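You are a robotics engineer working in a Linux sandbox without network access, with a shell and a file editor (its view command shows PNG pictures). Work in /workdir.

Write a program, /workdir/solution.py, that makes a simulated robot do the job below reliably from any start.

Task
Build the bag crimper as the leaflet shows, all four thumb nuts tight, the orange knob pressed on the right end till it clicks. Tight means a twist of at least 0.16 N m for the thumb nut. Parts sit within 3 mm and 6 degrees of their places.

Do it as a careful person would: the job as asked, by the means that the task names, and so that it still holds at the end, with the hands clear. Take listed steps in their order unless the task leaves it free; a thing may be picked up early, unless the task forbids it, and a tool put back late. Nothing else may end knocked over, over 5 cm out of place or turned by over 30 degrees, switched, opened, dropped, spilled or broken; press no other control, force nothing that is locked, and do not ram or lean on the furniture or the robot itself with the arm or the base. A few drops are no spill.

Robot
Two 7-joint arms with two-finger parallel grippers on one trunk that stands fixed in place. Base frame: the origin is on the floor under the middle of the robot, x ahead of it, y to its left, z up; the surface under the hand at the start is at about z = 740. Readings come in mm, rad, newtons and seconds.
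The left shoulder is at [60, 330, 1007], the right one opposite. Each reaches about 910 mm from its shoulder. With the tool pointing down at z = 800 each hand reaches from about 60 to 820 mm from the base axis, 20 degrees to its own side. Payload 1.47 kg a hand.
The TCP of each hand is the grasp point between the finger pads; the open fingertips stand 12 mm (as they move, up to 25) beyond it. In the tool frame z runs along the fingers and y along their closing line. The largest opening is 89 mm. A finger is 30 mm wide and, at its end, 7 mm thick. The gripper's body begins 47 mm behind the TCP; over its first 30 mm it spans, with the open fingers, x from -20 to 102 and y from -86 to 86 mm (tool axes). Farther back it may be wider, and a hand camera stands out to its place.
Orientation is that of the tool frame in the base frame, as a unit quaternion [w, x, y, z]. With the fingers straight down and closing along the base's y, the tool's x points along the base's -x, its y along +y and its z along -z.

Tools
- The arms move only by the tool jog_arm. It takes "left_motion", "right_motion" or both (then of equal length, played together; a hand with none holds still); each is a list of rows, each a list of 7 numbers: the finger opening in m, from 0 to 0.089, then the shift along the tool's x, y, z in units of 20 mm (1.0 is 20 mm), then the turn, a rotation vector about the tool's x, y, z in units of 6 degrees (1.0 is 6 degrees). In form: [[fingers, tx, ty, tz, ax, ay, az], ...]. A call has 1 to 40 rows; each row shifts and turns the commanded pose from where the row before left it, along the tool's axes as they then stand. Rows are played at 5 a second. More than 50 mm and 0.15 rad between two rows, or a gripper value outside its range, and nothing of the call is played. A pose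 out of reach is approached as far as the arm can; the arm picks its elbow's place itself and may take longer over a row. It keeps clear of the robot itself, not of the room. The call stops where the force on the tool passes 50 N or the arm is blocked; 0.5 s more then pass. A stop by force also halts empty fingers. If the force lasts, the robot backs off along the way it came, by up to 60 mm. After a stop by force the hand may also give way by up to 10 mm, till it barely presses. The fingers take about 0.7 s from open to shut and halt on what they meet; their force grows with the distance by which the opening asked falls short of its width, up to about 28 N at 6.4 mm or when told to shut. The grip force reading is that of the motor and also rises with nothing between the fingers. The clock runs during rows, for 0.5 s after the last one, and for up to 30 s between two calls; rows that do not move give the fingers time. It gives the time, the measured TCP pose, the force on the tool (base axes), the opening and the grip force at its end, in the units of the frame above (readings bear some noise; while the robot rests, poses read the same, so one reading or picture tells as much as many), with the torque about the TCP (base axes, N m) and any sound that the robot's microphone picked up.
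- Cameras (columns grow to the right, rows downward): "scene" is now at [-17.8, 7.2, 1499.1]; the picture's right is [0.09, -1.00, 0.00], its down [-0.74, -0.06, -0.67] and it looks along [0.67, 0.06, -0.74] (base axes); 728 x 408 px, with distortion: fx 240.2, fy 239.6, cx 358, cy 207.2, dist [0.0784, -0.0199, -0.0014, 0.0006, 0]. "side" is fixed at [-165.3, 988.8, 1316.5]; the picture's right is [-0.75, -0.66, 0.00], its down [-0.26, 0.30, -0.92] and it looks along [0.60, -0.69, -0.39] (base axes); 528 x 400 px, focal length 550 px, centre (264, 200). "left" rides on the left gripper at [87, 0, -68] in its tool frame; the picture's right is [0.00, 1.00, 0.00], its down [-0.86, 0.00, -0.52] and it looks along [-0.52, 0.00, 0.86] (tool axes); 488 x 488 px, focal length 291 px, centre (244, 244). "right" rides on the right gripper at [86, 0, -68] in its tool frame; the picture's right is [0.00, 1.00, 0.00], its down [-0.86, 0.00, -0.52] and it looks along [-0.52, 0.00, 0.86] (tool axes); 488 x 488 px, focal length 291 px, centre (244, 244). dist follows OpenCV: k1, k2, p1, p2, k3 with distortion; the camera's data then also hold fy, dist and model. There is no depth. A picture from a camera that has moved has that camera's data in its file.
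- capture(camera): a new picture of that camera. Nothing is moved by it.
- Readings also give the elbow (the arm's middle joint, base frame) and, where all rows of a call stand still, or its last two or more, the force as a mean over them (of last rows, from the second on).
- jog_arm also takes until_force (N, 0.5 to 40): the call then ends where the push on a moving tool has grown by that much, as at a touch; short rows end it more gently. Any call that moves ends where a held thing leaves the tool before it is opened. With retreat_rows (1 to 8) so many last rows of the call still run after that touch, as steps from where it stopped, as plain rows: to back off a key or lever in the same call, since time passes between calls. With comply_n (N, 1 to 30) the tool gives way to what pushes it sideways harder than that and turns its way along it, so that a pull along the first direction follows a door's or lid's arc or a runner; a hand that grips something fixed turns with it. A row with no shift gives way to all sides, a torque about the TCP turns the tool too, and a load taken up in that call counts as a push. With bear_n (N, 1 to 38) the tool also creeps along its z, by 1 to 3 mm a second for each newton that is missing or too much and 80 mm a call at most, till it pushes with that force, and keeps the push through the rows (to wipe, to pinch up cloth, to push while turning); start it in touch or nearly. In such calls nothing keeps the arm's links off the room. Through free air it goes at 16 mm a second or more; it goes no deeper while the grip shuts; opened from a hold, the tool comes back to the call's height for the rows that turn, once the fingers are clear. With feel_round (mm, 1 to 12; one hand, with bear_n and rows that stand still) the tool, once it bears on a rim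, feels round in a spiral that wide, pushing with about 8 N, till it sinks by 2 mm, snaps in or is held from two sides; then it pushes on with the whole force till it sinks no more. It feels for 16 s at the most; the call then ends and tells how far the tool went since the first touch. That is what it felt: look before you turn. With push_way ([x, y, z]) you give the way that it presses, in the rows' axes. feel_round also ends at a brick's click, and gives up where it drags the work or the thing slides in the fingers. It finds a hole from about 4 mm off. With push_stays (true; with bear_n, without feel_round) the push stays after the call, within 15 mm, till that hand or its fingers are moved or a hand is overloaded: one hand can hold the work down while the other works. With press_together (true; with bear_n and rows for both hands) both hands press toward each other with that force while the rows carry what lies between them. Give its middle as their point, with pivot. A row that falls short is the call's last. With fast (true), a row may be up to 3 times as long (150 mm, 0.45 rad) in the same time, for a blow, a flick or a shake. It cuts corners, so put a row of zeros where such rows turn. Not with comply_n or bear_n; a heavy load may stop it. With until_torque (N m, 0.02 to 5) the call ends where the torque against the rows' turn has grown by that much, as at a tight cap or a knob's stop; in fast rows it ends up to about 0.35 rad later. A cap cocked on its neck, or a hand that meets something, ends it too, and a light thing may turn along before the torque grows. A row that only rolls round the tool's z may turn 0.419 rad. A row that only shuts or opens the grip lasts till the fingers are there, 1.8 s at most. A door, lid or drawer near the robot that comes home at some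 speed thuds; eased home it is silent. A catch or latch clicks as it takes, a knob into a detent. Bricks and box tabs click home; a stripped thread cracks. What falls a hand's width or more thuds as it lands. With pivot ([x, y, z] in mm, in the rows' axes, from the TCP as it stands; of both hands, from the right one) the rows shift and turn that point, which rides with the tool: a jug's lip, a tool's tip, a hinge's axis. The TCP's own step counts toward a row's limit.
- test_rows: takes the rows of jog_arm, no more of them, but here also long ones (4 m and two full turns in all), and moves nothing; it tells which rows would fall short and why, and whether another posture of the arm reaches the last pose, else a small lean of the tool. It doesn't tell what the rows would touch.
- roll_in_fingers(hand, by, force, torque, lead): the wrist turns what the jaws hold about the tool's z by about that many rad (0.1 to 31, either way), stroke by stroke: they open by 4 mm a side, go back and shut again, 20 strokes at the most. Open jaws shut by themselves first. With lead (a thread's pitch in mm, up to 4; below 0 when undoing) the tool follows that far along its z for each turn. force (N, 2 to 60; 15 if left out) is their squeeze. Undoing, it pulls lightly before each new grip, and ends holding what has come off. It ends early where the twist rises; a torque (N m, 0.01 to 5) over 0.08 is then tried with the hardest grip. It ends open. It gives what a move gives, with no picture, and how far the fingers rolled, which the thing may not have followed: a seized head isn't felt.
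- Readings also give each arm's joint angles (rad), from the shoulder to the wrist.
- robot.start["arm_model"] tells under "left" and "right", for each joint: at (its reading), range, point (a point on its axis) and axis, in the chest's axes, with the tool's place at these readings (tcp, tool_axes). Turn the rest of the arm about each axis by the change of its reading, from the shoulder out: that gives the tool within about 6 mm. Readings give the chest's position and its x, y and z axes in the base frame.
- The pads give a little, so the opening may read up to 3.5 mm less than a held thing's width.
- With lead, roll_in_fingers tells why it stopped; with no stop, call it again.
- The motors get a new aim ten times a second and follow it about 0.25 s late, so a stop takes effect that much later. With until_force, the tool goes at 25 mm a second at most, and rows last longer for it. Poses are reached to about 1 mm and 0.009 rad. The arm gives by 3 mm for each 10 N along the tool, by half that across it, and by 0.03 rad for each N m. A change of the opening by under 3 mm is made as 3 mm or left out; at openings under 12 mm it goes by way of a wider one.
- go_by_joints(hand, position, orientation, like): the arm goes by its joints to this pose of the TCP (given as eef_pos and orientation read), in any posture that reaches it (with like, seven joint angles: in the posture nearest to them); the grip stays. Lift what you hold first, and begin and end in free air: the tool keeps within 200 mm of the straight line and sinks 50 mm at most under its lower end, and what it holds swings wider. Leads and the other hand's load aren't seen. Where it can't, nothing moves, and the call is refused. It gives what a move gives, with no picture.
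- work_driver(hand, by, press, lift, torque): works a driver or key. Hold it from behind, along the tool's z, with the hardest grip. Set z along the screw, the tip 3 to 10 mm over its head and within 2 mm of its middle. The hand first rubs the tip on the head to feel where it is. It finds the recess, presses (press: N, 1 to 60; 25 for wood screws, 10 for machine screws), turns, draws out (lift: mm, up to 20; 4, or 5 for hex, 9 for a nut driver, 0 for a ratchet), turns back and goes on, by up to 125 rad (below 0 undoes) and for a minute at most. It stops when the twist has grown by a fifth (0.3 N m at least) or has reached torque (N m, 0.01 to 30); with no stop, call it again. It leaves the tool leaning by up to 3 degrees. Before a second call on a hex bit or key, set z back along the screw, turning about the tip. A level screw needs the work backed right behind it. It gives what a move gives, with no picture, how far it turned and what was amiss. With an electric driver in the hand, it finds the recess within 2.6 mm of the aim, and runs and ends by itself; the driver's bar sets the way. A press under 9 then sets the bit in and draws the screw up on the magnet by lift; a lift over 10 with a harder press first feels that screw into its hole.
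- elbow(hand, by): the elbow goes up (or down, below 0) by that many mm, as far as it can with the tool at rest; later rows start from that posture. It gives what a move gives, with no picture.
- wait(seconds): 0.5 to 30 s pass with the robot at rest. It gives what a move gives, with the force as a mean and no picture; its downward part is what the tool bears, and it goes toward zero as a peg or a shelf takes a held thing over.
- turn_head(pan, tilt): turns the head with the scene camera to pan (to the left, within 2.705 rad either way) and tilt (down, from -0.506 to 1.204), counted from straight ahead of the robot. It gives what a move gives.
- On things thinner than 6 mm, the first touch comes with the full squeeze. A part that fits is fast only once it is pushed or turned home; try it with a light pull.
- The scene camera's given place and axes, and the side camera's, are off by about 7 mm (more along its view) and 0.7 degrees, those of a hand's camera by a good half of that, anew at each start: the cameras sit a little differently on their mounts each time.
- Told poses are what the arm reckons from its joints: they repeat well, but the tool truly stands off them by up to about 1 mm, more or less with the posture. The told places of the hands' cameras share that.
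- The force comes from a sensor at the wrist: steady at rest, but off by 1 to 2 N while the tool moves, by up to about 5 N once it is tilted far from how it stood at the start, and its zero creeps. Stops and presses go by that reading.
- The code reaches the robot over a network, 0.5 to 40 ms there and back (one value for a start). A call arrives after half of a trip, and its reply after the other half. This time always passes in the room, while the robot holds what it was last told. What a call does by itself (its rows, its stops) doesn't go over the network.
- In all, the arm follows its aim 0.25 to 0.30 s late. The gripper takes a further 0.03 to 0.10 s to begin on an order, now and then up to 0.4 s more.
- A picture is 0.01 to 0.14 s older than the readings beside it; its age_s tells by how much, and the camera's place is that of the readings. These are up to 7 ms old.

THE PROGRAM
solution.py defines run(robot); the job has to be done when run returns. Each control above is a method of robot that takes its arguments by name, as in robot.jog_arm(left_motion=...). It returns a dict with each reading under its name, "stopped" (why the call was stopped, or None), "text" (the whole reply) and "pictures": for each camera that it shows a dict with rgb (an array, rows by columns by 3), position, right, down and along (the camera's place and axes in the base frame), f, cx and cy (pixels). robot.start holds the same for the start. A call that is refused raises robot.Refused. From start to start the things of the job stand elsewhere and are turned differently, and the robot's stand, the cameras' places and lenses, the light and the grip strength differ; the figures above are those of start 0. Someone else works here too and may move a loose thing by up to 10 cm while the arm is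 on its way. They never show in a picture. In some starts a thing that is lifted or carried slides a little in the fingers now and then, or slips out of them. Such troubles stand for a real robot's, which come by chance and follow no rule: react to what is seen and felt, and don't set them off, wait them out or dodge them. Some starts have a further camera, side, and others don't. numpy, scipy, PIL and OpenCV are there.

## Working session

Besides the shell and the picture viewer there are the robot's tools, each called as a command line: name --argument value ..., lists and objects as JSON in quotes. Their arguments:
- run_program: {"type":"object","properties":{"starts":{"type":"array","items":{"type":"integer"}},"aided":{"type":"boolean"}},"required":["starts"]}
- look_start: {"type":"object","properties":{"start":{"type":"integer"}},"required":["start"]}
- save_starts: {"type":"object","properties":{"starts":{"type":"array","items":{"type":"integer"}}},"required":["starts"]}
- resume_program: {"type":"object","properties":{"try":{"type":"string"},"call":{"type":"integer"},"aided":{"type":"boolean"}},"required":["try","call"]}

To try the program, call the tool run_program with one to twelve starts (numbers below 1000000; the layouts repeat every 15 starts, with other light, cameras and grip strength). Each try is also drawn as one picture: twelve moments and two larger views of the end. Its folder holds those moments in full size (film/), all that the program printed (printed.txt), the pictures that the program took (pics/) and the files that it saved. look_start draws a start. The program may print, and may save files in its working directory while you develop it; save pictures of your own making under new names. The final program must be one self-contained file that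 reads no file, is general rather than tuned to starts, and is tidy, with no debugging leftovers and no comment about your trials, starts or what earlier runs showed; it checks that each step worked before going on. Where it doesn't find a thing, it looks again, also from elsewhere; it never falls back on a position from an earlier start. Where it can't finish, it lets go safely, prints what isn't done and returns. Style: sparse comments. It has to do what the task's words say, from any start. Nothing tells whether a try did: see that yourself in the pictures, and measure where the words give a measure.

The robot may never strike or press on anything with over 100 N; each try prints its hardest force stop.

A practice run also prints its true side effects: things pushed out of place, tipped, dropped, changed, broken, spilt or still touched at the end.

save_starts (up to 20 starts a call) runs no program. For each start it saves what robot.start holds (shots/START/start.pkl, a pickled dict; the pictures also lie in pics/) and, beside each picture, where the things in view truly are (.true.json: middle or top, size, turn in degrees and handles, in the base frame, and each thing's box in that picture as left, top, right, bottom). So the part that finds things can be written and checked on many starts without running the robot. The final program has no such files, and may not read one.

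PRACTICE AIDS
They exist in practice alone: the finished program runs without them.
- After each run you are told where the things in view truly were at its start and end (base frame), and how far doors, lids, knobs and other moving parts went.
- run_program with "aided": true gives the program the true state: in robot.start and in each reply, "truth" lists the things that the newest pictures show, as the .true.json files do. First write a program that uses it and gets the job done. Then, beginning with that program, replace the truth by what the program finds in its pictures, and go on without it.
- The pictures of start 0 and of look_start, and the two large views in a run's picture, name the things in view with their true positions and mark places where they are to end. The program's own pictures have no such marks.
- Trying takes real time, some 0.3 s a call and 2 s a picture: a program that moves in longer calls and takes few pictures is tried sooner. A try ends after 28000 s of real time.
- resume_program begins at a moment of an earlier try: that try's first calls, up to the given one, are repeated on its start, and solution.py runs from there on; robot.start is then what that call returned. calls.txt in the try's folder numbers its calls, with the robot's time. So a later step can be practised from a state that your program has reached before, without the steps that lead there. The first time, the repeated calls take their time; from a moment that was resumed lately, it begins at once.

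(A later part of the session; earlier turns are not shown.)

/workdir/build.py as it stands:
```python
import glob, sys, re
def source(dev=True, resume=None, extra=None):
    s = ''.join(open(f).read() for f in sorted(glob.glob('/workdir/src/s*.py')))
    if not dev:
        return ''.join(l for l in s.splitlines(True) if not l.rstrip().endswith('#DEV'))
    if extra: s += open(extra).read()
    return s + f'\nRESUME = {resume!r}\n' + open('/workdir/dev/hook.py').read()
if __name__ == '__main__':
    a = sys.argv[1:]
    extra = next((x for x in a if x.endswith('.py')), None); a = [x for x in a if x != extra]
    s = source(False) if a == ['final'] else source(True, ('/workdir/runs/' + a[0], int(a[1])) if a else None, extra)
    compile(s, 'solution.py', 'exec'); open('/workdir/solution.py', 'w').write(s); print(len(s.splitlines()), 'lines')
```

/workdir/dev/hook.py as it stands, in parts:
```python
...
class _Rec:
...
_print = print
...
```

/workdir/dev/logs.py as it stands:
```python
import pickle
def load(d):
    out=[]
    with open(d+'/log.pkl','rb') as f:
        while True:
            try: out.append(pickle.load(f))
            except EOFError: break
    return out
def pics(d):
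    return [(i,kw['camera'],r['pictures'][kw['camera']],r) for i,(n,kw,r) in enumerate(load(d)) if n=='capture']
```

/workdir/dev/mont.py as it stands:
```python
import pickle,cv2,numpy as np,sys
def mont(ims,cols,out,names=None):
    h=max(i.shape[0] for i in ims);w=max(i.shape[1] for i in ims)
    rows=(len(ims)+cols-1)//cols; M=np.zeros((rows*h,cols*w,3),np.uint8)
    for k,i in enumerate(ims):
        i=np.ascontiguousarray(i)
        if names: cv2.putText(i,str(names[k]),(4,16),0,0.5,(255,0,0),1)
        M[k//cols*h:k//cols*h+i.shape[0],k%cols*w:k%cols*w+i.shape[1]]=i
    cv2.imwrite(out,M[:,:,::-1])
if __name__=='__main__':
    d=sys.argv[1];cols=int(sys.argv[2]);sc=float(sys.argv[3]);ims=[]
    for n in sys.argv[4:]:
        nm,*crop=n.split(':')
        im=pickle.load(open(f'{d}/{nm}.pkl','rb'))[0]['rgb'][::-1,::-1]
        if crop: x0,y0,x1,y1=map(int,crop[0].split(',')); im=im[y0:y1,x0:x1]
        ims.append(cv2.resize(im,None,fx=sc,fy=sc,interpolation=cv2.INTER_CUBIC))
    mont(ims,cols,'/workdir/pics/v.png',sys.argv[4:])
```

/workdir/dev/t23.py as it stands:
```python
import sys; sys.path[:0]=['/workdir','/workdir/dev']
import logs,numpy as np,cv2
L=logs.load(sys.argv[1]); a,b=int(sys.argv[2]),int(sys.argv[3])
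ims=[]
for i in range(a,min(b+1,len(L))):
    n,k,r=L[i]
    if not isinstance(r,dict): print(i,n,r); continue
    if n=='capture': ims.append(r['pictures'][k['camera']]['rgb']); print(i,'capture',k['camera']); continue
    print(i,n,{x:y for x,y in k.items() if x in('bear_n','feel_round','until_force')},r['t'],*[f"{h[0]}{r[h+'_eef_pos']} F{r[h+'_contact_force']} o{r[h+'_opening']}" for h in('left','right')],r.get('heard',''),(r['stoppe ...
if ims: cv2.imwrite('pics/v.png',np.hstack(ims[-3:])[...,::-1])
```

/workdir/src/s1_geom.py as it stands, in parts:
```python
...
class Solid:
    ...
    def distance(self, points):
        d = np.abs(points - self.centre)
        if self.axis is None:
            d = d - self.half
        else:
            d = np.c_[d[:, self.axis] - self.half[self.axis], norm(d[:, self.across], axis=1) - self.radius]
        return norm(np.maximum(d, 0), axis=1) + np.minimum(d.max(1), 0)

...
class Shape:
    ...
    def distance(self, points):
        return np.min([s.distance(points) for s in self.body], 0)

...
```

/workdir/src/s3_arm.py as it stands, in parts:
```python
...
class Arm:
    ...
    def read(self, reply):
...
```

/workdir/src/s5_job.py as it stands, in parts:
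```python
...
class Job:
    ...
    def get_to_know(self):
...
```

run_program --starts '[55,56,58,59,48,50,52,57]' --aided true

```text
start 55: the program ran to its end; ended at 11158 s after 6832 calls; force stops 0; side effects: none; picture: runs/022_start55/film.png
truly, at the start (base frame, mm): crimper base middle [642.0, -245.0, 810.0], turned -101.0 degrees; feed block middle [545.0, 16.0, 762.0], turned -108.0 degrees; lower bearing middle [575.0, -90.0, 755.0], turned -98.0 degrees; lower bearing middle [409.0, -130.0, 755.0], turned 50.0 degrees; double bearing middle [587.0, 215.0, 755.0], turned -163.0 degrees; double bearing middle [807.0, 103.0, 755.0], turned 82.0 degrees; bearing cover middle [511.0, 195.0, 749.0], turned 164.0 degrees; bearing cover middle [894.0, 91.0, 749.0], turned 176.0 degrees; long axle roller middle [608.0, -419.0, 764.0], turned -88.0 degrees; pink roller middle [622.0, -481.0, 764.0], turned -88.0 degrees; spring sleeve middle [723.0, 155.0, 750.0], turned -89.0 degrees; spring sleeve middle [560.0, 130.0, 750.0], turned 38.0 degrees; spring sleeve middle [409.0, -47.0, 750.0], turned -126.0 degrees; spring sleeve middle [633.0, -12.0, 750.0], turned 107.0 degrees; crimper bridge middle [606.0, -648.0, 747.0], turned 37.0 degrees; thumb nut middle [641.0, 103.0, 748.0], turned -88.0 degrees
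truly, at the end (base frame, mm): crimper base middle [525.0, -3.0, 810.0], turned -87.0 degrees; feed block middle [503.0, -4.0, 780.0], turned 93.0 degrees; lower bearing middle [542.0, 84.0, 773.0], turned -87.0 degrees; lower bearing middle [552.0, -87.0, 773.0], turned -87.0 degrees; double bearing middle [542.0, 84.0, 803.0], turned -87.0 degrees; double bearing middle [552.0, -87.0, 803.0], turned 93.0 degrees; bearing cover middle [542.0, 84.0, 827.0], turned -87.0 degrees; bearing cover middle [552.0, -87.0, 827.0], turned 93.0 degrees; long axle roller middle [548.0, -14.0, 787.0], turned 3.0 degrees; pink roller middle [547.0, -2.0, 817.0], turned 3.0 degrees; spring sleeve middle [579.0, -85.0, 846.0], turned -111.0 degrees; spring sleeve middle [524.0, -88.0, 846.0], turned -92.0 degrees; spring sleeve middle [513.0, 81.0, 846.0], turned -110.0 degrees; spring sleeve middle [570.0, 85.0, 846.0], turned 132.0 degrees; crimper bridge middle [539.0, 53.0, 842.0], turned 88.0 degrees; thumb nut middle [641.0, 103.0, 748.0], turned -88.0 degrees
[6831]
[6831] Stopped, since no bridge was found. Not done: bridge at 0, 22; thumb nut at -85, 50; thumb nut at -85,
[6832] END sim 11158.2 real 18483 cpu 2909

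start 56: the program ran to its end; ended at 991 s after 604 calls; force stops 0; side effects: none; picture: runs/022_start56/film.png
truly, at the start (base frame, mm): crimper base middle [636.0, -138.0, 810.0], turned 84.0 degrees; feed block middle [420.0, -97.0, 762.0], turned -143.0 degrees; lower bearing middle [440.0, -6.0, 755.0], turned 98.0 degrees; lower bearing middle [755.0, 12.0, 755.0], turned 177.0 degrees; double bearing middle [490.0, 328.0, 755.0], turned 138.0 degrees; double bearing middle [709.0, 301.0, 755.0], turned 162.0 degrees; bearing cover middle [586.0, 282.0, 749.0], turned -129.0 degrees; bearing cover middle [612.0, 148.0, 749.0], turned 85.0 degrees; long axle roller middle [601.0, -319.0, 764.0], turned -104.0 degrees; pink roller middle [599.0, -383.0, 764.0], turned -104.0 degrees; spring sleeve middle [393.0, 135.0, 750.0], turned -144.0 degrees; spring sleeve middle [509.0, 240.0, 750.0], turned -89.0 degrees; spring sleeve middle [499.0, 108.0, 750.0], turned 27.0 degrees; spring sleeve middle [768.0, 224.0, 750.0], turned -150.0 degrees; crimper bridge middle [824.0, -510.0, 747.0], turned 147.0 degrees; thumb nut middle [708.0, 97.0, 748.0], turned -56.0 degrees
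truly, at the end (base frame, mm): crimper base middle [560.0, -42.0, 810.0], turned 70.0 degrees; feed block middle [582.0, -49.0, 780.0], turned -109.0 degrees; lower bearing middle [511.0, -115.0, 773.0], turned 71.0 degrees; lower bearing middle [569.0, 46.0, 773.0], turned 71.0 degrees; double bearing middle [512.0, -115.0, 803.0], turned 70.0 degrees; double bearing middle [568.0, 45.0, 803.0], turned 71.0 degrees; bearing cover middle [512.0, -115.0, 827.0], turned -110.0 degrees; bearing cover middle [568.0, 45.0, 827.0], turned 71.0 degrees; long axle roller middle [544.0, -23.0, 787.0], turned 160.0 degrees; pink roller middle [540.0, -36.0, 817.0], turned -19.0 degrees; spring sleeve middle [485.0, -106.0, 846.0], turned -159.0 degrees; spring sleeve middle [538.0, -124.0, 846.0], turned -117.0 degrees; spring sleeve middle [542.0, 55.0, 846.0], turned 7.0 degrees; spring sleeve middle [595.0, 36.0, 846.0], turned -170.0 degrees; crimper bridge middle [540.0, -35.0, 863.0], turned -110.0 degrees; thumb nut middle [422.0, -12.0, 748.0], turned -147.0 degrees
[602]
[602] Stopped, since the fingers met something on the base. Not done: thumb nut at -85, 50; thumb nut at -85,
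[604] END sim 990.9 real 2479 cpu 99

start 58: the program ran to its end; ended at 1411 s after 752 calls; force stops 0; side effects: press nut0 is still touched; picture: runs/022_start58/film.png
truly, at the start (base frame, mm): crimper base middle [652.0, -134.0, 810.0], turned -97.0 degrees; feed block middle [454.0, -46.0, 762.0], turned 163.0 degrees; lower bearing middle [380.0, 274.0, 755.0], turned 2.0 degrees; lower bearing middle [392.0, 74.0, 755.0], turned -13.0 degrees; double bearing middle [562.0, 76.0, 755.0], turned -149.0 degrees; double bearing middle [664.0, 128.0, 755.0], turned 1.0 degrees; bearing cover middle [836.0, 199.0, 749.0], turned 94.0 degrees; bearing cover middle [478.0, 145.0, 749.0], turned -51.0 degrees; long axle roller middle [640.0, -308.0, 764.0], turned -98.0 degrees; pink roller middle [643.0, -371.0, 764.0], turned -98.0 degrees; spring sleeve middle [630.0, 15.0, 750.0], turned -66.0 degrees; spring sleeve middle [543.0, 197.0, 750.0], turned 105.0 degrees; spring sleeve middle [741.0, 121.0, 750.0], turned -51.0 degrees; spring sleeve middle [628.0, 373.0, 750.0], turned -47.0 degrees; crimper bridge middle [718.0, -569.0, 747.0], turned -103.0 degrees; thumb nut middle [588.0, 219.0, 748.0], turned 23.0 degrees
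truly, at the end (base frame, mm): crimper base middle [431.0, -103.0, 810.0], turned -111.0 degrees; feed block middle [410.0, -95.0, 780.0], turned 69.0 degrees; lower bearing middle [482.0, -32.0, 773.0], turned 68.0 degrees; lower bearing middle [421.0, -191.0, 773.0], turned 69.0 degrees; double bearing middle [421.0, -191.0, 803.0], turned -111.0 degrees; double bearing middle [482.0, -32.0, 803.0], turned 68.0 degrees; bearing cover middle [421.0, -191.0, 827.0], turned 69.0 degrees; bearing cover middle [483.0, -32.0, 827.0], turned -112.0 degrees; long axle roller middle [447.0, -123.0, 787.0], turned -21.0 degrees; pink roller middle [452.0, -112.0, 817.0], turned -21.0 degrees; spring sleeve middle [446.0, -201.0, 846.0], turned -84.0 degrees; spring sleeve middle [508.0, -43.0, 846.0], turned 58.0 degrees; spring sleeve middle [394.0, -181.0, 846.0], turned -75.0 degrees; spring sleeve middle [456.0, -22.0, 846.0], turned -90.0 degrees; crimper bridge middle [452.0, -111.0, 863.0], turned 69.0 degrees; thumb nut middle [439.0, -158.0, 935.0], turned 164.0 degrees
[751]    via middle
[752] go_by_joints was refused: refused: it found no way there; nothing moved
[752] END sim 1392.4 real 4227 cpu 194

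start 59: the program ran to its end; ended at 1997 s after 1030 calls; force stops 0; side effects: press nut0 was dropped, not set down; press low1 was dropped, not set down; press nut3 was dropped, not set down; picture: runs/022_start59/film.png
truly, at the start (base frame, mm): crimper base middle [659.0, -206.0, 810.0], turned -90.0 degrees; feed block middle [507.0, -267.0, 762.0], turned 96.0 degrees; lower bearing middle [414.0, -318.0, 755.0], turned 139.0 degrees; lower bearing middle [795.0, 92.0, 755.0], turned -169.0 degrees; double bearing middle [564.0, 146.0, 755.0], turned -119.0 degrees; double bearing middle [765.0, -174.0, 755.0], turned -1.0 degrees; bearing cover middle [450.0, -148.0, 749.0], turned -104.0 degrees; bearing cover middle [300.0, -88.0, 749.0], turned -61.0 degrees; long axle roller middle [562.0, -424.0, 764.0], turned -71.0 degrees; pink roller middle [594.0, -479.0, 764.0], turned -71.0 degrees; spring sleeve middle [530.0, -162.0, 750.0], turned -133.0 degrees; spring sleeve middle [656.0, -45.0, 750.0], turned 21.0 degrees; spring sleeve middle [488.0, -91.0, 750.0], turned -2.0 degrees; spring sleeve middle [597.0, 64.0, 750.0], turned -67.0 degrees; crimper bridge middle [709.0, -652.0, 747.0], turned -98.0 degrees; thumb nut middle [673.0, 48.0, 748.0], turned -126.0 degrees
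truly, at the end (base frame, mm): crimper base middle [511.0, -9.0, 810.0], turned -78.0 degrees; feed block middle [490.0, -13.0, 780.0], turned -78.0 degrees; lower bearing middle [514.0, 79.0, 773.0], turned 103.0 degrees; lower bearing middle [551.0, -87.0, 773.0], turned -77.0 degrees; double bearing middle [515.0, 79.0, 803.0], turned -77.0 degrees; double bearing middle [551.0, -87.0, 803.0], turned 103.0 degrees; bearing cover middle [515.0, 79.0, 827.0], turned -79.0 degrees; bearing cover middle [551.0, -87.0, 827.0], turned -77.0 degrees; long axle roller middle [536.0, -17.0, 787.0], turned 12.0 degrees; pink roller middle [533.0, -5.0, 817.0], turned 12.0 degrees; spring sleeve middle [542.0, 85.0, 846.0], turned -108.0 degrees; spring sleeve middle [524.0, -93.0, 846.0], turned 21.0 degrees; spring sleeve middle [487.0, 73.0, 846.0], turned 22.0 degrees; spring sleeve middle [578.0, -81.0, 846.0], turned -70.0 degrees; crimper bridge middle [533.0, -4.0, 863.0], turned -78.0 degrees; thumb nut middle [578.0, -81.0, 879.0], turned -39.0 degrees
[1029]
[1029] Stopped, since the thumb nut cannot be reached. Not done: thumb nut at 85, -6; knob at 120, 22
[1030] END sim 1997.4 real 5526 cpu 324

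start 48: the program ran to its end; ended at 1052 s after 673 calls; force stops 0; side effects: none; picture: runs/022_start48/film.png
truly, at the start (base frame, mm): crimper base middle [663.0, -195.0, 810.0], turned -100.0 degrees; feed block middle [400.0, -325.0, 762.0], turned -19.0 degrees; lower bearing middle [741.0, -11.0, 755.0], turned 156.0 degrees; lower bearing middle [415.0, 79.0, 755.0], turned -113.0 degrees; double bearing middle [563.0, 346.0, 755.0], turned 99.0 degrees; double bearing middle [670.0, 292.0, 755.0], turned -157.0 degrees; bearing cover middle [362.0, 209.0, 749.0], turned -86.0 degrees; bearing cover middle [776.0, 197.0, 749.0], turned 171.0 degrees; long axle roller middle [615.0, -360.0, 764.0], turned -90.0 degrees; pink roller middle [627.0, -422.0, 764.0], turned -90.0 degrees; spring sleeve middle [539.0, 187.0, 750.0], turned -168.0 degrees; spring sleeve middle [422.0, 17.0, 750.0], turned -95.0 degrees; spring sleeve middle [736.0, 93.0, 750.0], turned -104.0 degrees; spring sleeve middle [384.0, 170.0, 750.0], turned 174.0 degrees; crimper bridge middle [731.0, -568.0, 747.0], turned -101.0 degrees; thumb nut middle [634.0, 124.0, 748.0], turned -63.0 degrees
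truly, at the end (base frame, mm): crimper base middle [525.0, -9.0, 810.0], turned -96.0 degrees; feed block middle [503.0, -7.0, 780.0], turned 84.0 degrees; lower bearing middle [538.0, -96.0, 773.0], turned 84.0 degrees; lower bearing middle [556.0, 73.0, 773.0], turned -96.0 degrees; double bearing middle [538.0, -96.0, 803.0], turned 84.0 degrees; double bearing middle [556.0, 74.0, 803.0], turned -96.0 degrees; bearing cover middle [556.0, 74.0, 827.0], turned -96.0 degrees; bearing cover middle [538.0, -96.0, 827.0], turned -96.0 degrees; long axle roller middle [546.0, -23.0, 787.0], turned -6.0 degrees; pink roller middle [547.0, -12.0, 817.0], turned -6.0 degrees; spring sleeve middle [529.0, 76.0, 846.0], turned 165.0 degrees; spring sleeve middle [584.0, 70.0, 846.0], turned -71.0 degrees; spring sleeve middle [773.0, -121.0, 748.0], turned -12.0 degrees; spring sleeve middle [634.0, 130.0, 766.0], turned 177.0 degrees; crimper bridge middle [731.0, -568.0, 747.0], turned -101.0 degrees; thumb nut middle [635.0, 129.0, 748.0], turned -60.0 degrees
[670]
[670] Stopped, since the spring sleeve is not between the pads. Not done: spring sleeve at 85, 50; spring slee
[673] END sim 1052.1 real 1873 cpu 79

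start 50: the program ran to its end; ended at 476 s after 286 calls; force stops 0; side effects: press top0 is still touched; picture: runs/022_start50/film.png
truly, at the start (base frame, mm): crimper base middle [689.0, -55.0, 810.0], turned -92.0 degrees; feed block middle [545.0, -44.0, 762.0], turned 71.0 degrees; lower bearing middle [682.0, 179.0, 755.0], turned -159.0 degrees; lower bearing middle [580.0, 138.0, 755.0], turned 102.0 degrees; double bearing middle [431.0, -70.0, 755.0], turned -80.0 degrees; double bearing middle [789.0, 491.0, 755.0], turned -76.0 degrees; bearing cover middle [563.0, 258.0, 749.0], turned -171.0 degrees; bearing cover middle [719.0, 423.0, 749.0], turned 179.0 degrees; long axle roller middle [670.0, -230.0, 764.0], turned -88.0 degrees; pink roller middle [684.0, -292.0, 764.0], turned -88.0 degrees; spring sleeve middle [366.0, 400.0, 750.0], turned 79.0 degrees; spring sleeve middle [747.0, 227.0, 750.0], turned -38.0 degrees; spring sleeve middle [599.0, 498.0, 750.0], turned 50.0 degrees; spring sleeve middle [644.0, 251.0, 750.0], turned 41.0 degrees; crimper bridge middle [903.0, -373.0, 747.0], turned 19.0 degrees; thumb nut middle [711.0, 330.0, 748.0], turned 55.0 degrees
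truly, at the end (base frame, mm): crimper base middle [504.0, -34.0, 810.0], turned -109.0 degrees; feed block middle [323.0, -52.0, 762.0], turned 45.0 degrees; lower bearing middle [498.0, -121.0, 773.0], turned -109.0 degrees; lower bearing middle [553.0, 40.0, 773.0], turned 72.0 degrees; double bearing middle [553.0, 39.0, 803.0], turned -109.0 degrees; double bearing middle [498.0, -122.0, 803.0], turned -109.0 degrees; bearing cover middle [458.0, 184.0, 934.0], turned 22.0 degrees; bearing cover middle [553.0, 39.0, 827.0], turned 71.0 degrees; long axle roller middle [521.0, -53.0, 787.0], turned -19.0 degrees; pink roller middle [525.0, -42.0, 817.0], turned -19.0 degrees; spring sleeve middle [366.0, 400.0, 750.0], turned 79.0 degrees; spring sleeve middle [747.0, 227.0, 750.0], turned -38.0 degrees; spring sleeve middle [599.0, 498.0, 750.0], turned 50.0 degrees; spring sleeve middle [644.0, 251.0, 750.0], turned 41.0 degrees; crimper bridge middle [903.0, -373.0, 747.0], turned 19.0 degrees; thumb nut middle [711.0, 330.0, 748.0], turned 55.0 degrees
[285]    via middle
[286] go_by_joints was refused: refused: it found no way there; nothing moved
[286] END sim 474.7 real 915 cpu 53

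start 52: the program ran to its end; ended at 1922 s after 1419 calls; force stops 0; side effects: press idler on the floor; press low0 was dropped, not set down; press low1 was dropped, not set down; press idler was dropped, not set down; press drive was dropped, not set down; picture: runs/022_start52/film.png
truly, at the start (base frame, mm): crimper base middle [513.0, -125.0, 810.0], turned 1.0 degrees; feed block middle [438.0, -320.0, 762.0], turned 71.0 degrees; lower bearing middle [516.0, 34.0, 755.0], turned 17.0 degrees; lower bearing middle [683.0, -147.0, 755.0], turned -43.0 degrees; double bearing middle [595.0, 19.0, 755.0], turned -15.0 degrees; double bearing middle [647.0, 408.0, 755.0], turned 117.0 degrees; bearing cover middle [683.0, 76.0, 749.0], turned -133.0 degrees; bearing cover middle [518.0, 114.0, 749.0], turned 74.0 degrees; long axle roller middle [614.0, -288.0, 764.0], turned -69.0 degrees; pink roller middle [648.0, -341.0, 764.0], turned -69.0 degrees; spring sleeve middle [839.0, 84.0, 750.0], turned 111.0 degrees; spring sleeve middle [360.0, 168.0, 750.0], turned -54.0 degrees; spring sleeve middle [755.0, 179.0, 750.0], turned -143.0 degrees; spring sleeve middle [493.0, 277.0, 750.0], turned 173.0 degrees; crimper bridge middle [778.0, -500.0, 747.0], turned -149.0 degrees; thumb nut middle [589.0, 206.0, 748.0], turned 58.0 degrees
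truly, at the end (base frame, mm): crimper base middle [421.0, -69.0, 810.0], turned -77.0 degrees; feed block middle [405.0, -390.0, 762.0], turned 0.0 degrees; lower bearing middle [424.0, 19.0, 773.0], turned 103.0 degrees; lower bearing middle [462.0, -147.0, 773.0], turned 103.0 degrees; double bearing middle [462.0, -147.0, 803.0], turned -77.0 degrees; double bearing middle [424.0, 19.0, 803.0], turned 103.0 degrees; bearing cover middle [683.0, 76.0, 749.0], turned -133.0 degrees; bearing cover middle [518.0, 114.0, 749.0], turned 74.0 degrees; long axle roller middle [445.0, -75.0, 787.0], turned -167.0 degrees; pink roller middle [311.0, -9.0, 15.0], turned -43.0 degrees; spring sleeve middle [839.0, 84.0, 750.0], turned 111.0 degrees; spring sleeve middle [360.0, 168.0, 750.0], turned -54.0 degrees; spring sleeve middle [755.0, 179.0, 750.0], turned -143.0 degrees; spring sleeve middle [493.0, 277.0, 750.0], turned 173.0 degrees; crimper bridge middle [778.0, -500.0, 747.0], turned -149.0 degrees; thumb nut middle [589.0, 206.0, 748.0], turned 58.0 degrees
[1418]
[1418] Stopped, since no pink roller was found. Not done: pink roller at 0, 22; bearing cover at -85, 22; bear
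[1419] END sim 1922.0 real 3125 cpu 151

start 57: the program ran to its end; ended at 1183 s after 582 calls; force stops 0; side effects: none; picture: runs/022_start57/film.png
truly, at the start (base frame, mm): crimper base middle [699.0, -117.0, 810.0], turned -85.0 degrees; feed block middle [461.0, -231.0, 762.0], turned -19.0 degrees; lower bearing middle [557.0, -66.0, 755.0], turned 102.0 degrees; lower bearing middle [547.0, -16.0, 755.0], turned -100.0 degrees; double bearing middle [474.0, -111.0, 755.0], turned 164.0 degrees; double bearing middle [857.0, 280.0, 755.0], turned 38.0 degrees; bearing cover middle [761.0, 95.0, 749.0], turned 59.0 degrees; bearing cover middle [474.0, 41.0, 749.0], turned -70.0 degrees; long axle roller middle [645.0, -355.0, 764.0], turned -99.0 degrees; pink roller middle [648.0, -418.0, 764.0], turned -99.0 degrees; spring sleeve middle [612.0, 126.0, 750.0], turned -155.0 degrees; spring sleeve middle [398.0, 94.0, 750.0], turned 109.0 degrees; spring sleeve middle [457.0, 228.0, 750.0], turned -125.0 degrees; spring sleeve middle [578.0, 36.0, 750.0], turned 53.0 degrees; crimper bridge middle [875.0, -498.0, 747.0], turned 164.0 degrees; thumb nut middle [513.0, 179.0, 748.0], turned -31.0 degrees
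truly, at the end (base frame, mm): crimper base middle [528.0, -1.0, 810.0], turned -81.0 degrees; feed block middle [505.0, -5.0, 780.0], turned 99.0 degrees; lower bearing middle [536.0, 86.0, 773.0], turned 99.0 degrees; lower bearing middle [562.0, -81.0, 773.0], turned -81.0 degrees; double bearing middle [536.0, 86.0, 803.0], turned 99.0 degrees; double bearing middle [562.0, -82.0, 803.0], turned 99.0 degrees; bearing cover middle [563.0, -81.0, 839.0], turned 99.0 degrees; bearing cover middle [536.0, 86.0, 827.0], turned -81.0 degrees; long axle roller middle [551.0, -10.0, 787.0], turned 9.0 degrees; pink roller middle [549.0, 1.0, 817.0], turned 9.0 degrees; spring sleeve middle [577.0, -170.0, 750.0], turned 128.0 degrees; spring sleeve middle [508.0, 82.0, 846.0], turned 103.0 degrees; spring sleeve middle [563.0, 91.0, 846.0], turned -134.0 degrees; spring sleeve middle [651.0, 89.0, 750.0], turned 53.0 degrees; crimper bridge middle [875.0, -498.0, 747.0], turned 164.0 degrees; thumb nut middle [513.0, 179.0, 748.0], turned -31.0 degrees
[576]    load 0.96 0.96 change [-0.1  0.  -0. ] [ 0.  -0.1 -0. ] open 16.4
[576]  set down spring sleeve [ 574. -170.  750.] [-0. -0.  1.] slant 2
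[582] END sim 1183.2 real 3541 cpu 111
```

```bash
cd /workdir; python build.py final; F='base fit|   load |   off |turned|seated|down \[|twists|on stud|felt|pressed|stop stopped'; for s in 50 58; do echo "== $s"; grep -vE "$F" runs/022_start$s/dev.txt | grep -E "^\[" | tail -32 | head -18 | cut -c1-120; done; echo == 56;  grep -vE "$F" runs/022_start56/dev.txt | awk '/DROP thumb/{p=1} p' | head -12 | cut -c1-120
```

```text
1732 lines
== 50
[254] SLOT bearing cover at 85, 22
[264]  take left bearing cover [459. 184. 749.] slant 60 open 89 load [-10.5   0.   13.5]
[269]  set down bearing cover [477. 187. 757.] [-0.  0.  1.] slant 30
[269]    via middle
[270] go_by_joints was refused: refused: it found no way there; nothing moved
[271]  set down bearing cover [477. 187. 757.] [-0. -0.  1.] slant 30
[271]    via middle
[272] go_by_joints was refused: refused: it found no way there; nothing moved
[273]  set down bearing cover [477. 187. 757.] [-0. -0.  1.] slant 30
[273]    via middle
[274] go_by_joints was refused: refused: it found no way there; nothing moved
[275]  set down bearing cover [477. 187. 757.] [ 0. -0.  1.] slant 30
[275]    via middle
[276] go_by_joints was refused: refused: it found no way there; nothing moved
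[277]  set down bearing cover [477. 187. 757.] [0. 0. 1.] slant 30
[277]    via middle
[278] go_by_joints was refused: refused: it found no way there; nothing moved
[279]  set down bearing cover [477. 187. 757.] [ 0. -0.  1.] slant 30
== 58
[727]    found thumb nut [ 439. -158.  876.] 0 [ 0.  0. -1.] 0.87
[729]  take right thumb nut [ 439. -158.  876.] slant 60 open 36.0 load [-14.7   0.   24.2]
[734]  set down thumb nut [ 546. -233.  759.] [-1. -0. -0.] slant 34
[734]    via middle
[735] go_by_joints was refused: refused: it found no way there; nothing moved
[737]  set down thumb nut [ 546. -233.  759.] [-1. -0. -0.] slant 34
[737]    via middle
[738] go_by_joints was refused: refused: it found no way there; nothing moved
[739]  set down thumb nut [ 546. -233.  759.] [-1. -0. -0.] slant 34
[739]    via middle
[740] go_by_joints was refused: refused: it found no way there; nothing moved
[741]  set down thumb nut [ 546. -233.  759.] [-1. -0.  0.] slant 34
[741]    via middle
[742] go_by_joints was refused: refused: it found no way there; nothing moved
[743]  set down thumb nut [ 567. -153.  746.] [-0. -0. -1.] slant 42
[743]    via middle
[744] go_by_joints was refused: refused: it found no way there; nothing moved
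[745]  set down thumb nut [ 567. -153.  746.] [-0. -0. -1.] slant 42
== 56
[406]    DROP thumb nut at -85, 50 [-69.  40. 196.]
[407] the thumb nut was let go for practice
[410] SLOT thumb nut at -85, 50
[415] the fingers met something on the base
[419] SLOT thumb nut at -85, 50
[446]    maybe thumb nut [655.  46. 754.] -20 [-0.  1. -0.] 0.73
[449]    lost thumb nut [655.  46. 754.] 0.54
[451]  take left thumb nut [708.  95. 750.] slant 0 open 51.0 load [-0.  -0.  17.3]
[460] the thumb nut at -85, 50 did not come to rest on its stud
[462]  set down thumb nut [422. -13. 750.] [-0.  0.  1.] slant 0
[467] SLOT thumb nut at -85, 50
[472] the fingers met something on the base
```

```bash
cd /workdir && F='base fit|   load |   off |turned|down \[|twists|on stud|felt|pressed|stop stopped'; echo == 57;  grep -vE "$F" runs/022_start57/dev.txt | awk '/SLOT bearing cover/{p=1} p' | head -32 | cut -c1-120; echo == 48; grep -vE "$F|seated" runs/022_start48/dev.txt | awk '/DROP spring/{p=1} p' | head -22 | cut -c1-120; echo == 59; grep -vE "$F|seated" runs/022_start59/dev.txt | grep -E "^\[" | grep -E "SLIP|DROP|stuck|found|maybe|lost" | tail -14 | cut -c1-120; echo == 52; grep -E "SLIP|DROP" runs/022_start52/dev.txt | cut -c1-80; echo == 55;  grep -E "^\[[0-9]+\] [a-z]|DROP" runs/022_start55/dev.txt | sed -E 's/^\[[0-9]+\] //' | sort | uniq -c | sort -rn | head -8
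```

```text
== 57
[322] SLOT bearing cover at -85, 22
[325]  take left bearing cover [382. 172. 749.] slant 0 open 42.0 load [-0. -0. 19.]
[334]    caught at 60.5 of 62.0
[338]    seated 0.99 71 [ 0.1  0.  -0.1]
[338] SLOT bearing cover at 85, 22
[340]  take left bearing cover [762.  95. 749.] slant 15 open 42.0 load [-8.7  0.  20.6]
[345]  set down bearing cover [671. 170. 749.] [0. 0. 1.] slant 14
[352]  take left bearing cover [672. 170. 749.] slant 0 open 42.0 load [ 0.  0. 19.]
[361]    caught at 45.4 of 62.0
[365]    seated 0.95 80 [ 0.3 -0.4 11.1]
[369]    seated 0.81 112 [ 0.2 -0.7  2.3]
[369] SLOT feed block at 0, -22
[371]  take right feed block [ 460. -230.  762.] slant 0 open 64.0 load [ 0.   0.  25.9]
[383]    seated 1.0 87 [-0.3 -0.6  0.5]
[383] SLOT spring sleeve at -85, 50
[386]  take left spring sleeve [458. 227. 750.] slant 0 open 41.7 load [-0.  -0.  18.2]
[395]    caught at 42.0 of 43.75
[399]    seated 0.86 42 [-0.4  0.1  0.3]
[399] SLOT spring sleeve at -85, -6
[401]  take left spring sleeve [399.  94. 750.] slant 0 open 41.7 load [-0.   0.  18.2]
[410]    caught at 42.0 of 43.75
[414]    seated 0.88 43 [ 0.2 -0.3 -0.2]
[414] SLOT spring sleeve at 85, 50
[416]  take left spring sleeve [613. 127. 750.] slant 0 open 41.7 load [ 0.   0.  18.2]
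[425]    caught at 41.7 of 43.75
[426]    caught at 10.4 of 43.75
[427]    caught at 10.4 of 43.75
[428]    caught at 10.2 of 43.75
[429]    caught at 10.3 of 43.75
[430] the spring sleeve at 85, 50 did not go in
[432]  set down spring sleeve [ 400. -110.  750.] [-0.  0.  1.] slant 2
[437] SLOT spring sleeve at 85, 50
== 48
[275]    DROP spring sleeve at -85, 50 [-144.   92.  195.]
[276] the spring sleeve was let go for practice
[279] SLOT spring sleeve at -85, 50
[361]    found spring sleeve [634. 140. 750.] 0 [0. 0. 1.] 0.88
[364]  take left spring sleeve [423.  16. 750.] slant 0 open 26.7 load [-0.   0.  18.2]
[378] SLOT spring sleeve at -85, -6
[380]    lost spring sleeve [634. 140. 750.] 0
[380]  take left spring sleeve [540. 187. 750.] slant 0 open 41.7 load [ 0.   0.  18.2]
[385]    DROP spring sleeve at -85, -6 [-96. -55. 195.]
[386] the spring sleeve was let go for practice
[389]    found spring sleeve [481.  92. 768.] 0 [ 0. -0.  1.] 0.99
[389] SLOT spring sleeve at -85, -6
[391]  take left spring sleeve [481.  92. 768.] slant 0 open 41.7 load [-0.  -0.  19.7]
[396]  set down spring sleeve [381.  40. 750.] [ 0. -0.  1.] slant 0
[484]    found spring sleeve [634. 140. 750.] 0 [0. 0. 1.] 0.91
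[487]  take left spring sleeve [381.  40. 750.] slant 0 open 41.7 load [-0.   0.  18.2]
[501] SLOT spring sleeve at 85, 50
[503]  take left spring sleeve [737.  93. 750.] slant 15 open 41.7 load [-7.8  0.  20.1]
[508]  set down spring sleeve [670. 180. 750.] [ 0. -0.  1.] slant 15
[515]    lost spring sleeve [634. 140. 750.] 0
[515]  take left spring sleeve [669. 180. 750.] slant 0 open 41.7 load [ 0.   0.  18.2]
[520]    DROP spring sleeve at 85, 50 [ 41.  76. 196.]
== 59
[985]    stuck thumb nut [806. -91. 754.] [-0.  1.  0.] 1
[991]    stuck thumb nut [807. -88. 754.] [-0.  1.  0.] 2
[994]    found thumb nut [808. -79. 753.] -98 [ 0.  1. -0.] 0.87
[994]    stuck thumb nut [808. -79. 753.] [ 0.  1. -0.] 1
[1000]    stuck thumb nut [808. -81. 753.] [ 0.  1. -0.] 2
[1003]    found thumb nut [806. -76. 754.] 92 [0. 1. 0.] 0.86
[1003]    stuck thumb nut [806. -76. 754.] [0. 1. 0.] 1
[1009]    stuck thumb nut [801. -77. 753.] [-0.  1. -0.] 2
[1012]    found thumb nut [ 801. -177.  753.] -90 [ 0.  1. -0.] 0.85
[1014]    stuck thumb nut [ 806. -172.  753.] [ 0.  1. -0.] 1
[1020]    stuck thumb nut [ 806. -171.  753.] [ 0.  1. -0.] 2
[1023]    found thumb nut [801. -98. 753.] -90 [ 0.  1. -0.] 0.83
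[1023]    stuck thumb nut [801. -98. 753.] [ 0.  1. -0.] 1
[1029]    stuck thumb nut [801. -99. 753.] [ 0.  1. -0.] 2
== 52
[60]    SLIP jog_arm [ 684. -147.  944.] 0.0 stopped in row 11 (right hand): the
[72]    DROP lower bearing at -85, 22 [-146.  -12.  201.]
[101]    SLIP jog_arm [ 600. -120.  776.] 0.0 stopped in row 7 (right hand): the
[126]    DROP lower bearing at 85, 22 [ 53.  82. 199.]
[203]    DROP long axle roller at 0, 22 [ 55.  60. 199.]
[262]    DROP pink roller at 0, 22 [ -4. -31. 200.]
== 55
      7 no bridge was found
      6 no pink roller was found
      5 the pink roller is not between the pads
      5 the pink roller could not be picked up
      3 the pink roller cannot be reached
      1 the spring sleeve was let go for practice
      1 the spring sleeve is not between the pads
      1 the pink roller was let go for practice
```

```bash
cd /workdir && grep -E "DROP|SLOT pink|roller off|found pink" runs/022_start57/dev.txt | cut -c1-100; grep -A3 "SLOT pink" runs/022_start57/dev.txt | grep seated; echo; for r in runs/019_* runs/018_*; do awk '/seated/{if(p)print FILENAME,l,"||",$0; p=1;l=$0} /SLOT/{p=0}' $r/dev.txt; done | cut -c6-150 | head -12; echo; grep -h "roller off" runs/019_*/dev.txt | awk '{print $NF}' | sort -n | tr '\n' ' '; echo; cat > dev/t45.py <<'E'
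exec(open('/workdir/dev/env.py').read())
import io,contextlib
for name,pts in (('022_start59',[(806,-91,754),(808,-79,753),(801,-177,753),(801,-98,753)]),('020_start53',[(825,38,754),(823,47,754)])):
    L=[]
    with open(f'/workdir/runs/{name}/log.pkl','rb') as f:
        for _ in range(40): L.append(pickle.load(f))
    class R:
        class Refused(Exception): pass
    _R=_Rec(R,L,False); job=Job(_R); job.notice=lambda *a: None
    with contextlib.redirect_stdout(io.StringIO()): job.get_to_know()
    _print(name,job.fixed[0].distance(np.array(pts,float)).round(1))
E
python dev/t45.py; python dev/t23.py runs/022_start50 262 271 | cut -c1-110
```

```text
[22]    found pink roller [ 648. -416.  764.] 171 [ 0. -0.  1.] 0.88
[153]    DROP long axle roller at 0, 22 [ 50.  34. 201.]
[243]    roller off -1.1
[245]    roller off -0.0
[294] SLOT pink roller at 0, 22
[314]    roller off -2.3
[316]    roller off -1.1
[318]    roller off -1.3

019_start30/dev.txt [286]    seated 0.79 63 [0.6 0.8 3.7] || [290]    seated 0.95 59 [-0.5  0.2  1.3]
019_start35/dev.txt [86]    seated 0.65 96 [-0.5  0.1 10.8] || [89]    seated 0.93 105 [-0.1  0.  -0.7]
019_start42/dev.txt [165]    seated 0.88 181 [ 0.   0.4 -3.5] || [168]    seated 0.91 173 [-0.2  0.1 -0.1]
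018_start16/dev.txt [170]    seated 0.97 115 [ 0.3  0.6 12.4] || [174]    seated 0.88 153 [0.7 0.1 6.2]
018_start16/dev.txt [174]    seated 0.88 153 [0.7 0.1 6.2] || [177]    seated 0.91 128 [ 0.7 -0.1  9.4]
018_start16/dev.txt [177]    seated 0.91 128 [ 0.7 -0.1  9.4] || [180]    seated 0.94 139 [-0.1  0.5 13.4]
018_start23/dev.txt [322]    seated 0.68 106 [ 3.5 -0.  -0.4] || [325]    seated 0.99 175 [ 0.  -0.2 -0.2]

-2.7 -2.1 -2.1 -0.7 -0.7 -0.5 -0.3 -0.2 -0.2 -0.2 -0.2 -0.2 -0.1 -0.1 -0.1 -0.1 -0.0 0.0 0.0 0.1 0.1 0.1 0.1 0.2 0.2 0.3 0.5 2.9 3.0 
022_start59 [ 5.3  2.9 10.3  9.3]
020_start53 [4.8 6.3]
262 capture left
263 go_by_joints {} 466.0 l[452.5, 185.9, 946.3] F[-0.3, 0.6, -0.7] o22.8 r[329.3, -460.5, 1016.5] F[0.2, 0.0,
264 capture left
265 jog_arm {} 468.2 l[452.2, 184.0, 799.8] F[-0.1, 0.5, -0.5] o88.9 r[329.3, -460.5, 1016.5] F[0.1, -0.1, 0.3
266 jog_arm {'until_force': 8} 470.4 l[452.3, 183.9, 764.9] F[-0.1, 0.5, -0.5] o88.9 r[329.3, -460.5, 1016.6] 
267 jog_arm {} 471.9 l[452.3, 183.9, 765.0] F[-0.2, 0.5, -0.3] o76.0 r[329.3, -460.5, 1016.6] F[-0.1, 0.1, 0.2
268 jog_arm {} 474.7 l[451.7, 183.7, 950.6] F[0.0, 0.6, -1.1] o76.0 r[329.3, -460.5, 1016.5] F[0.1, 0.0, 0.1] 
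269 capture left
270 go_by_joints refused: it found no way there; nothing moved
271 capture left
```

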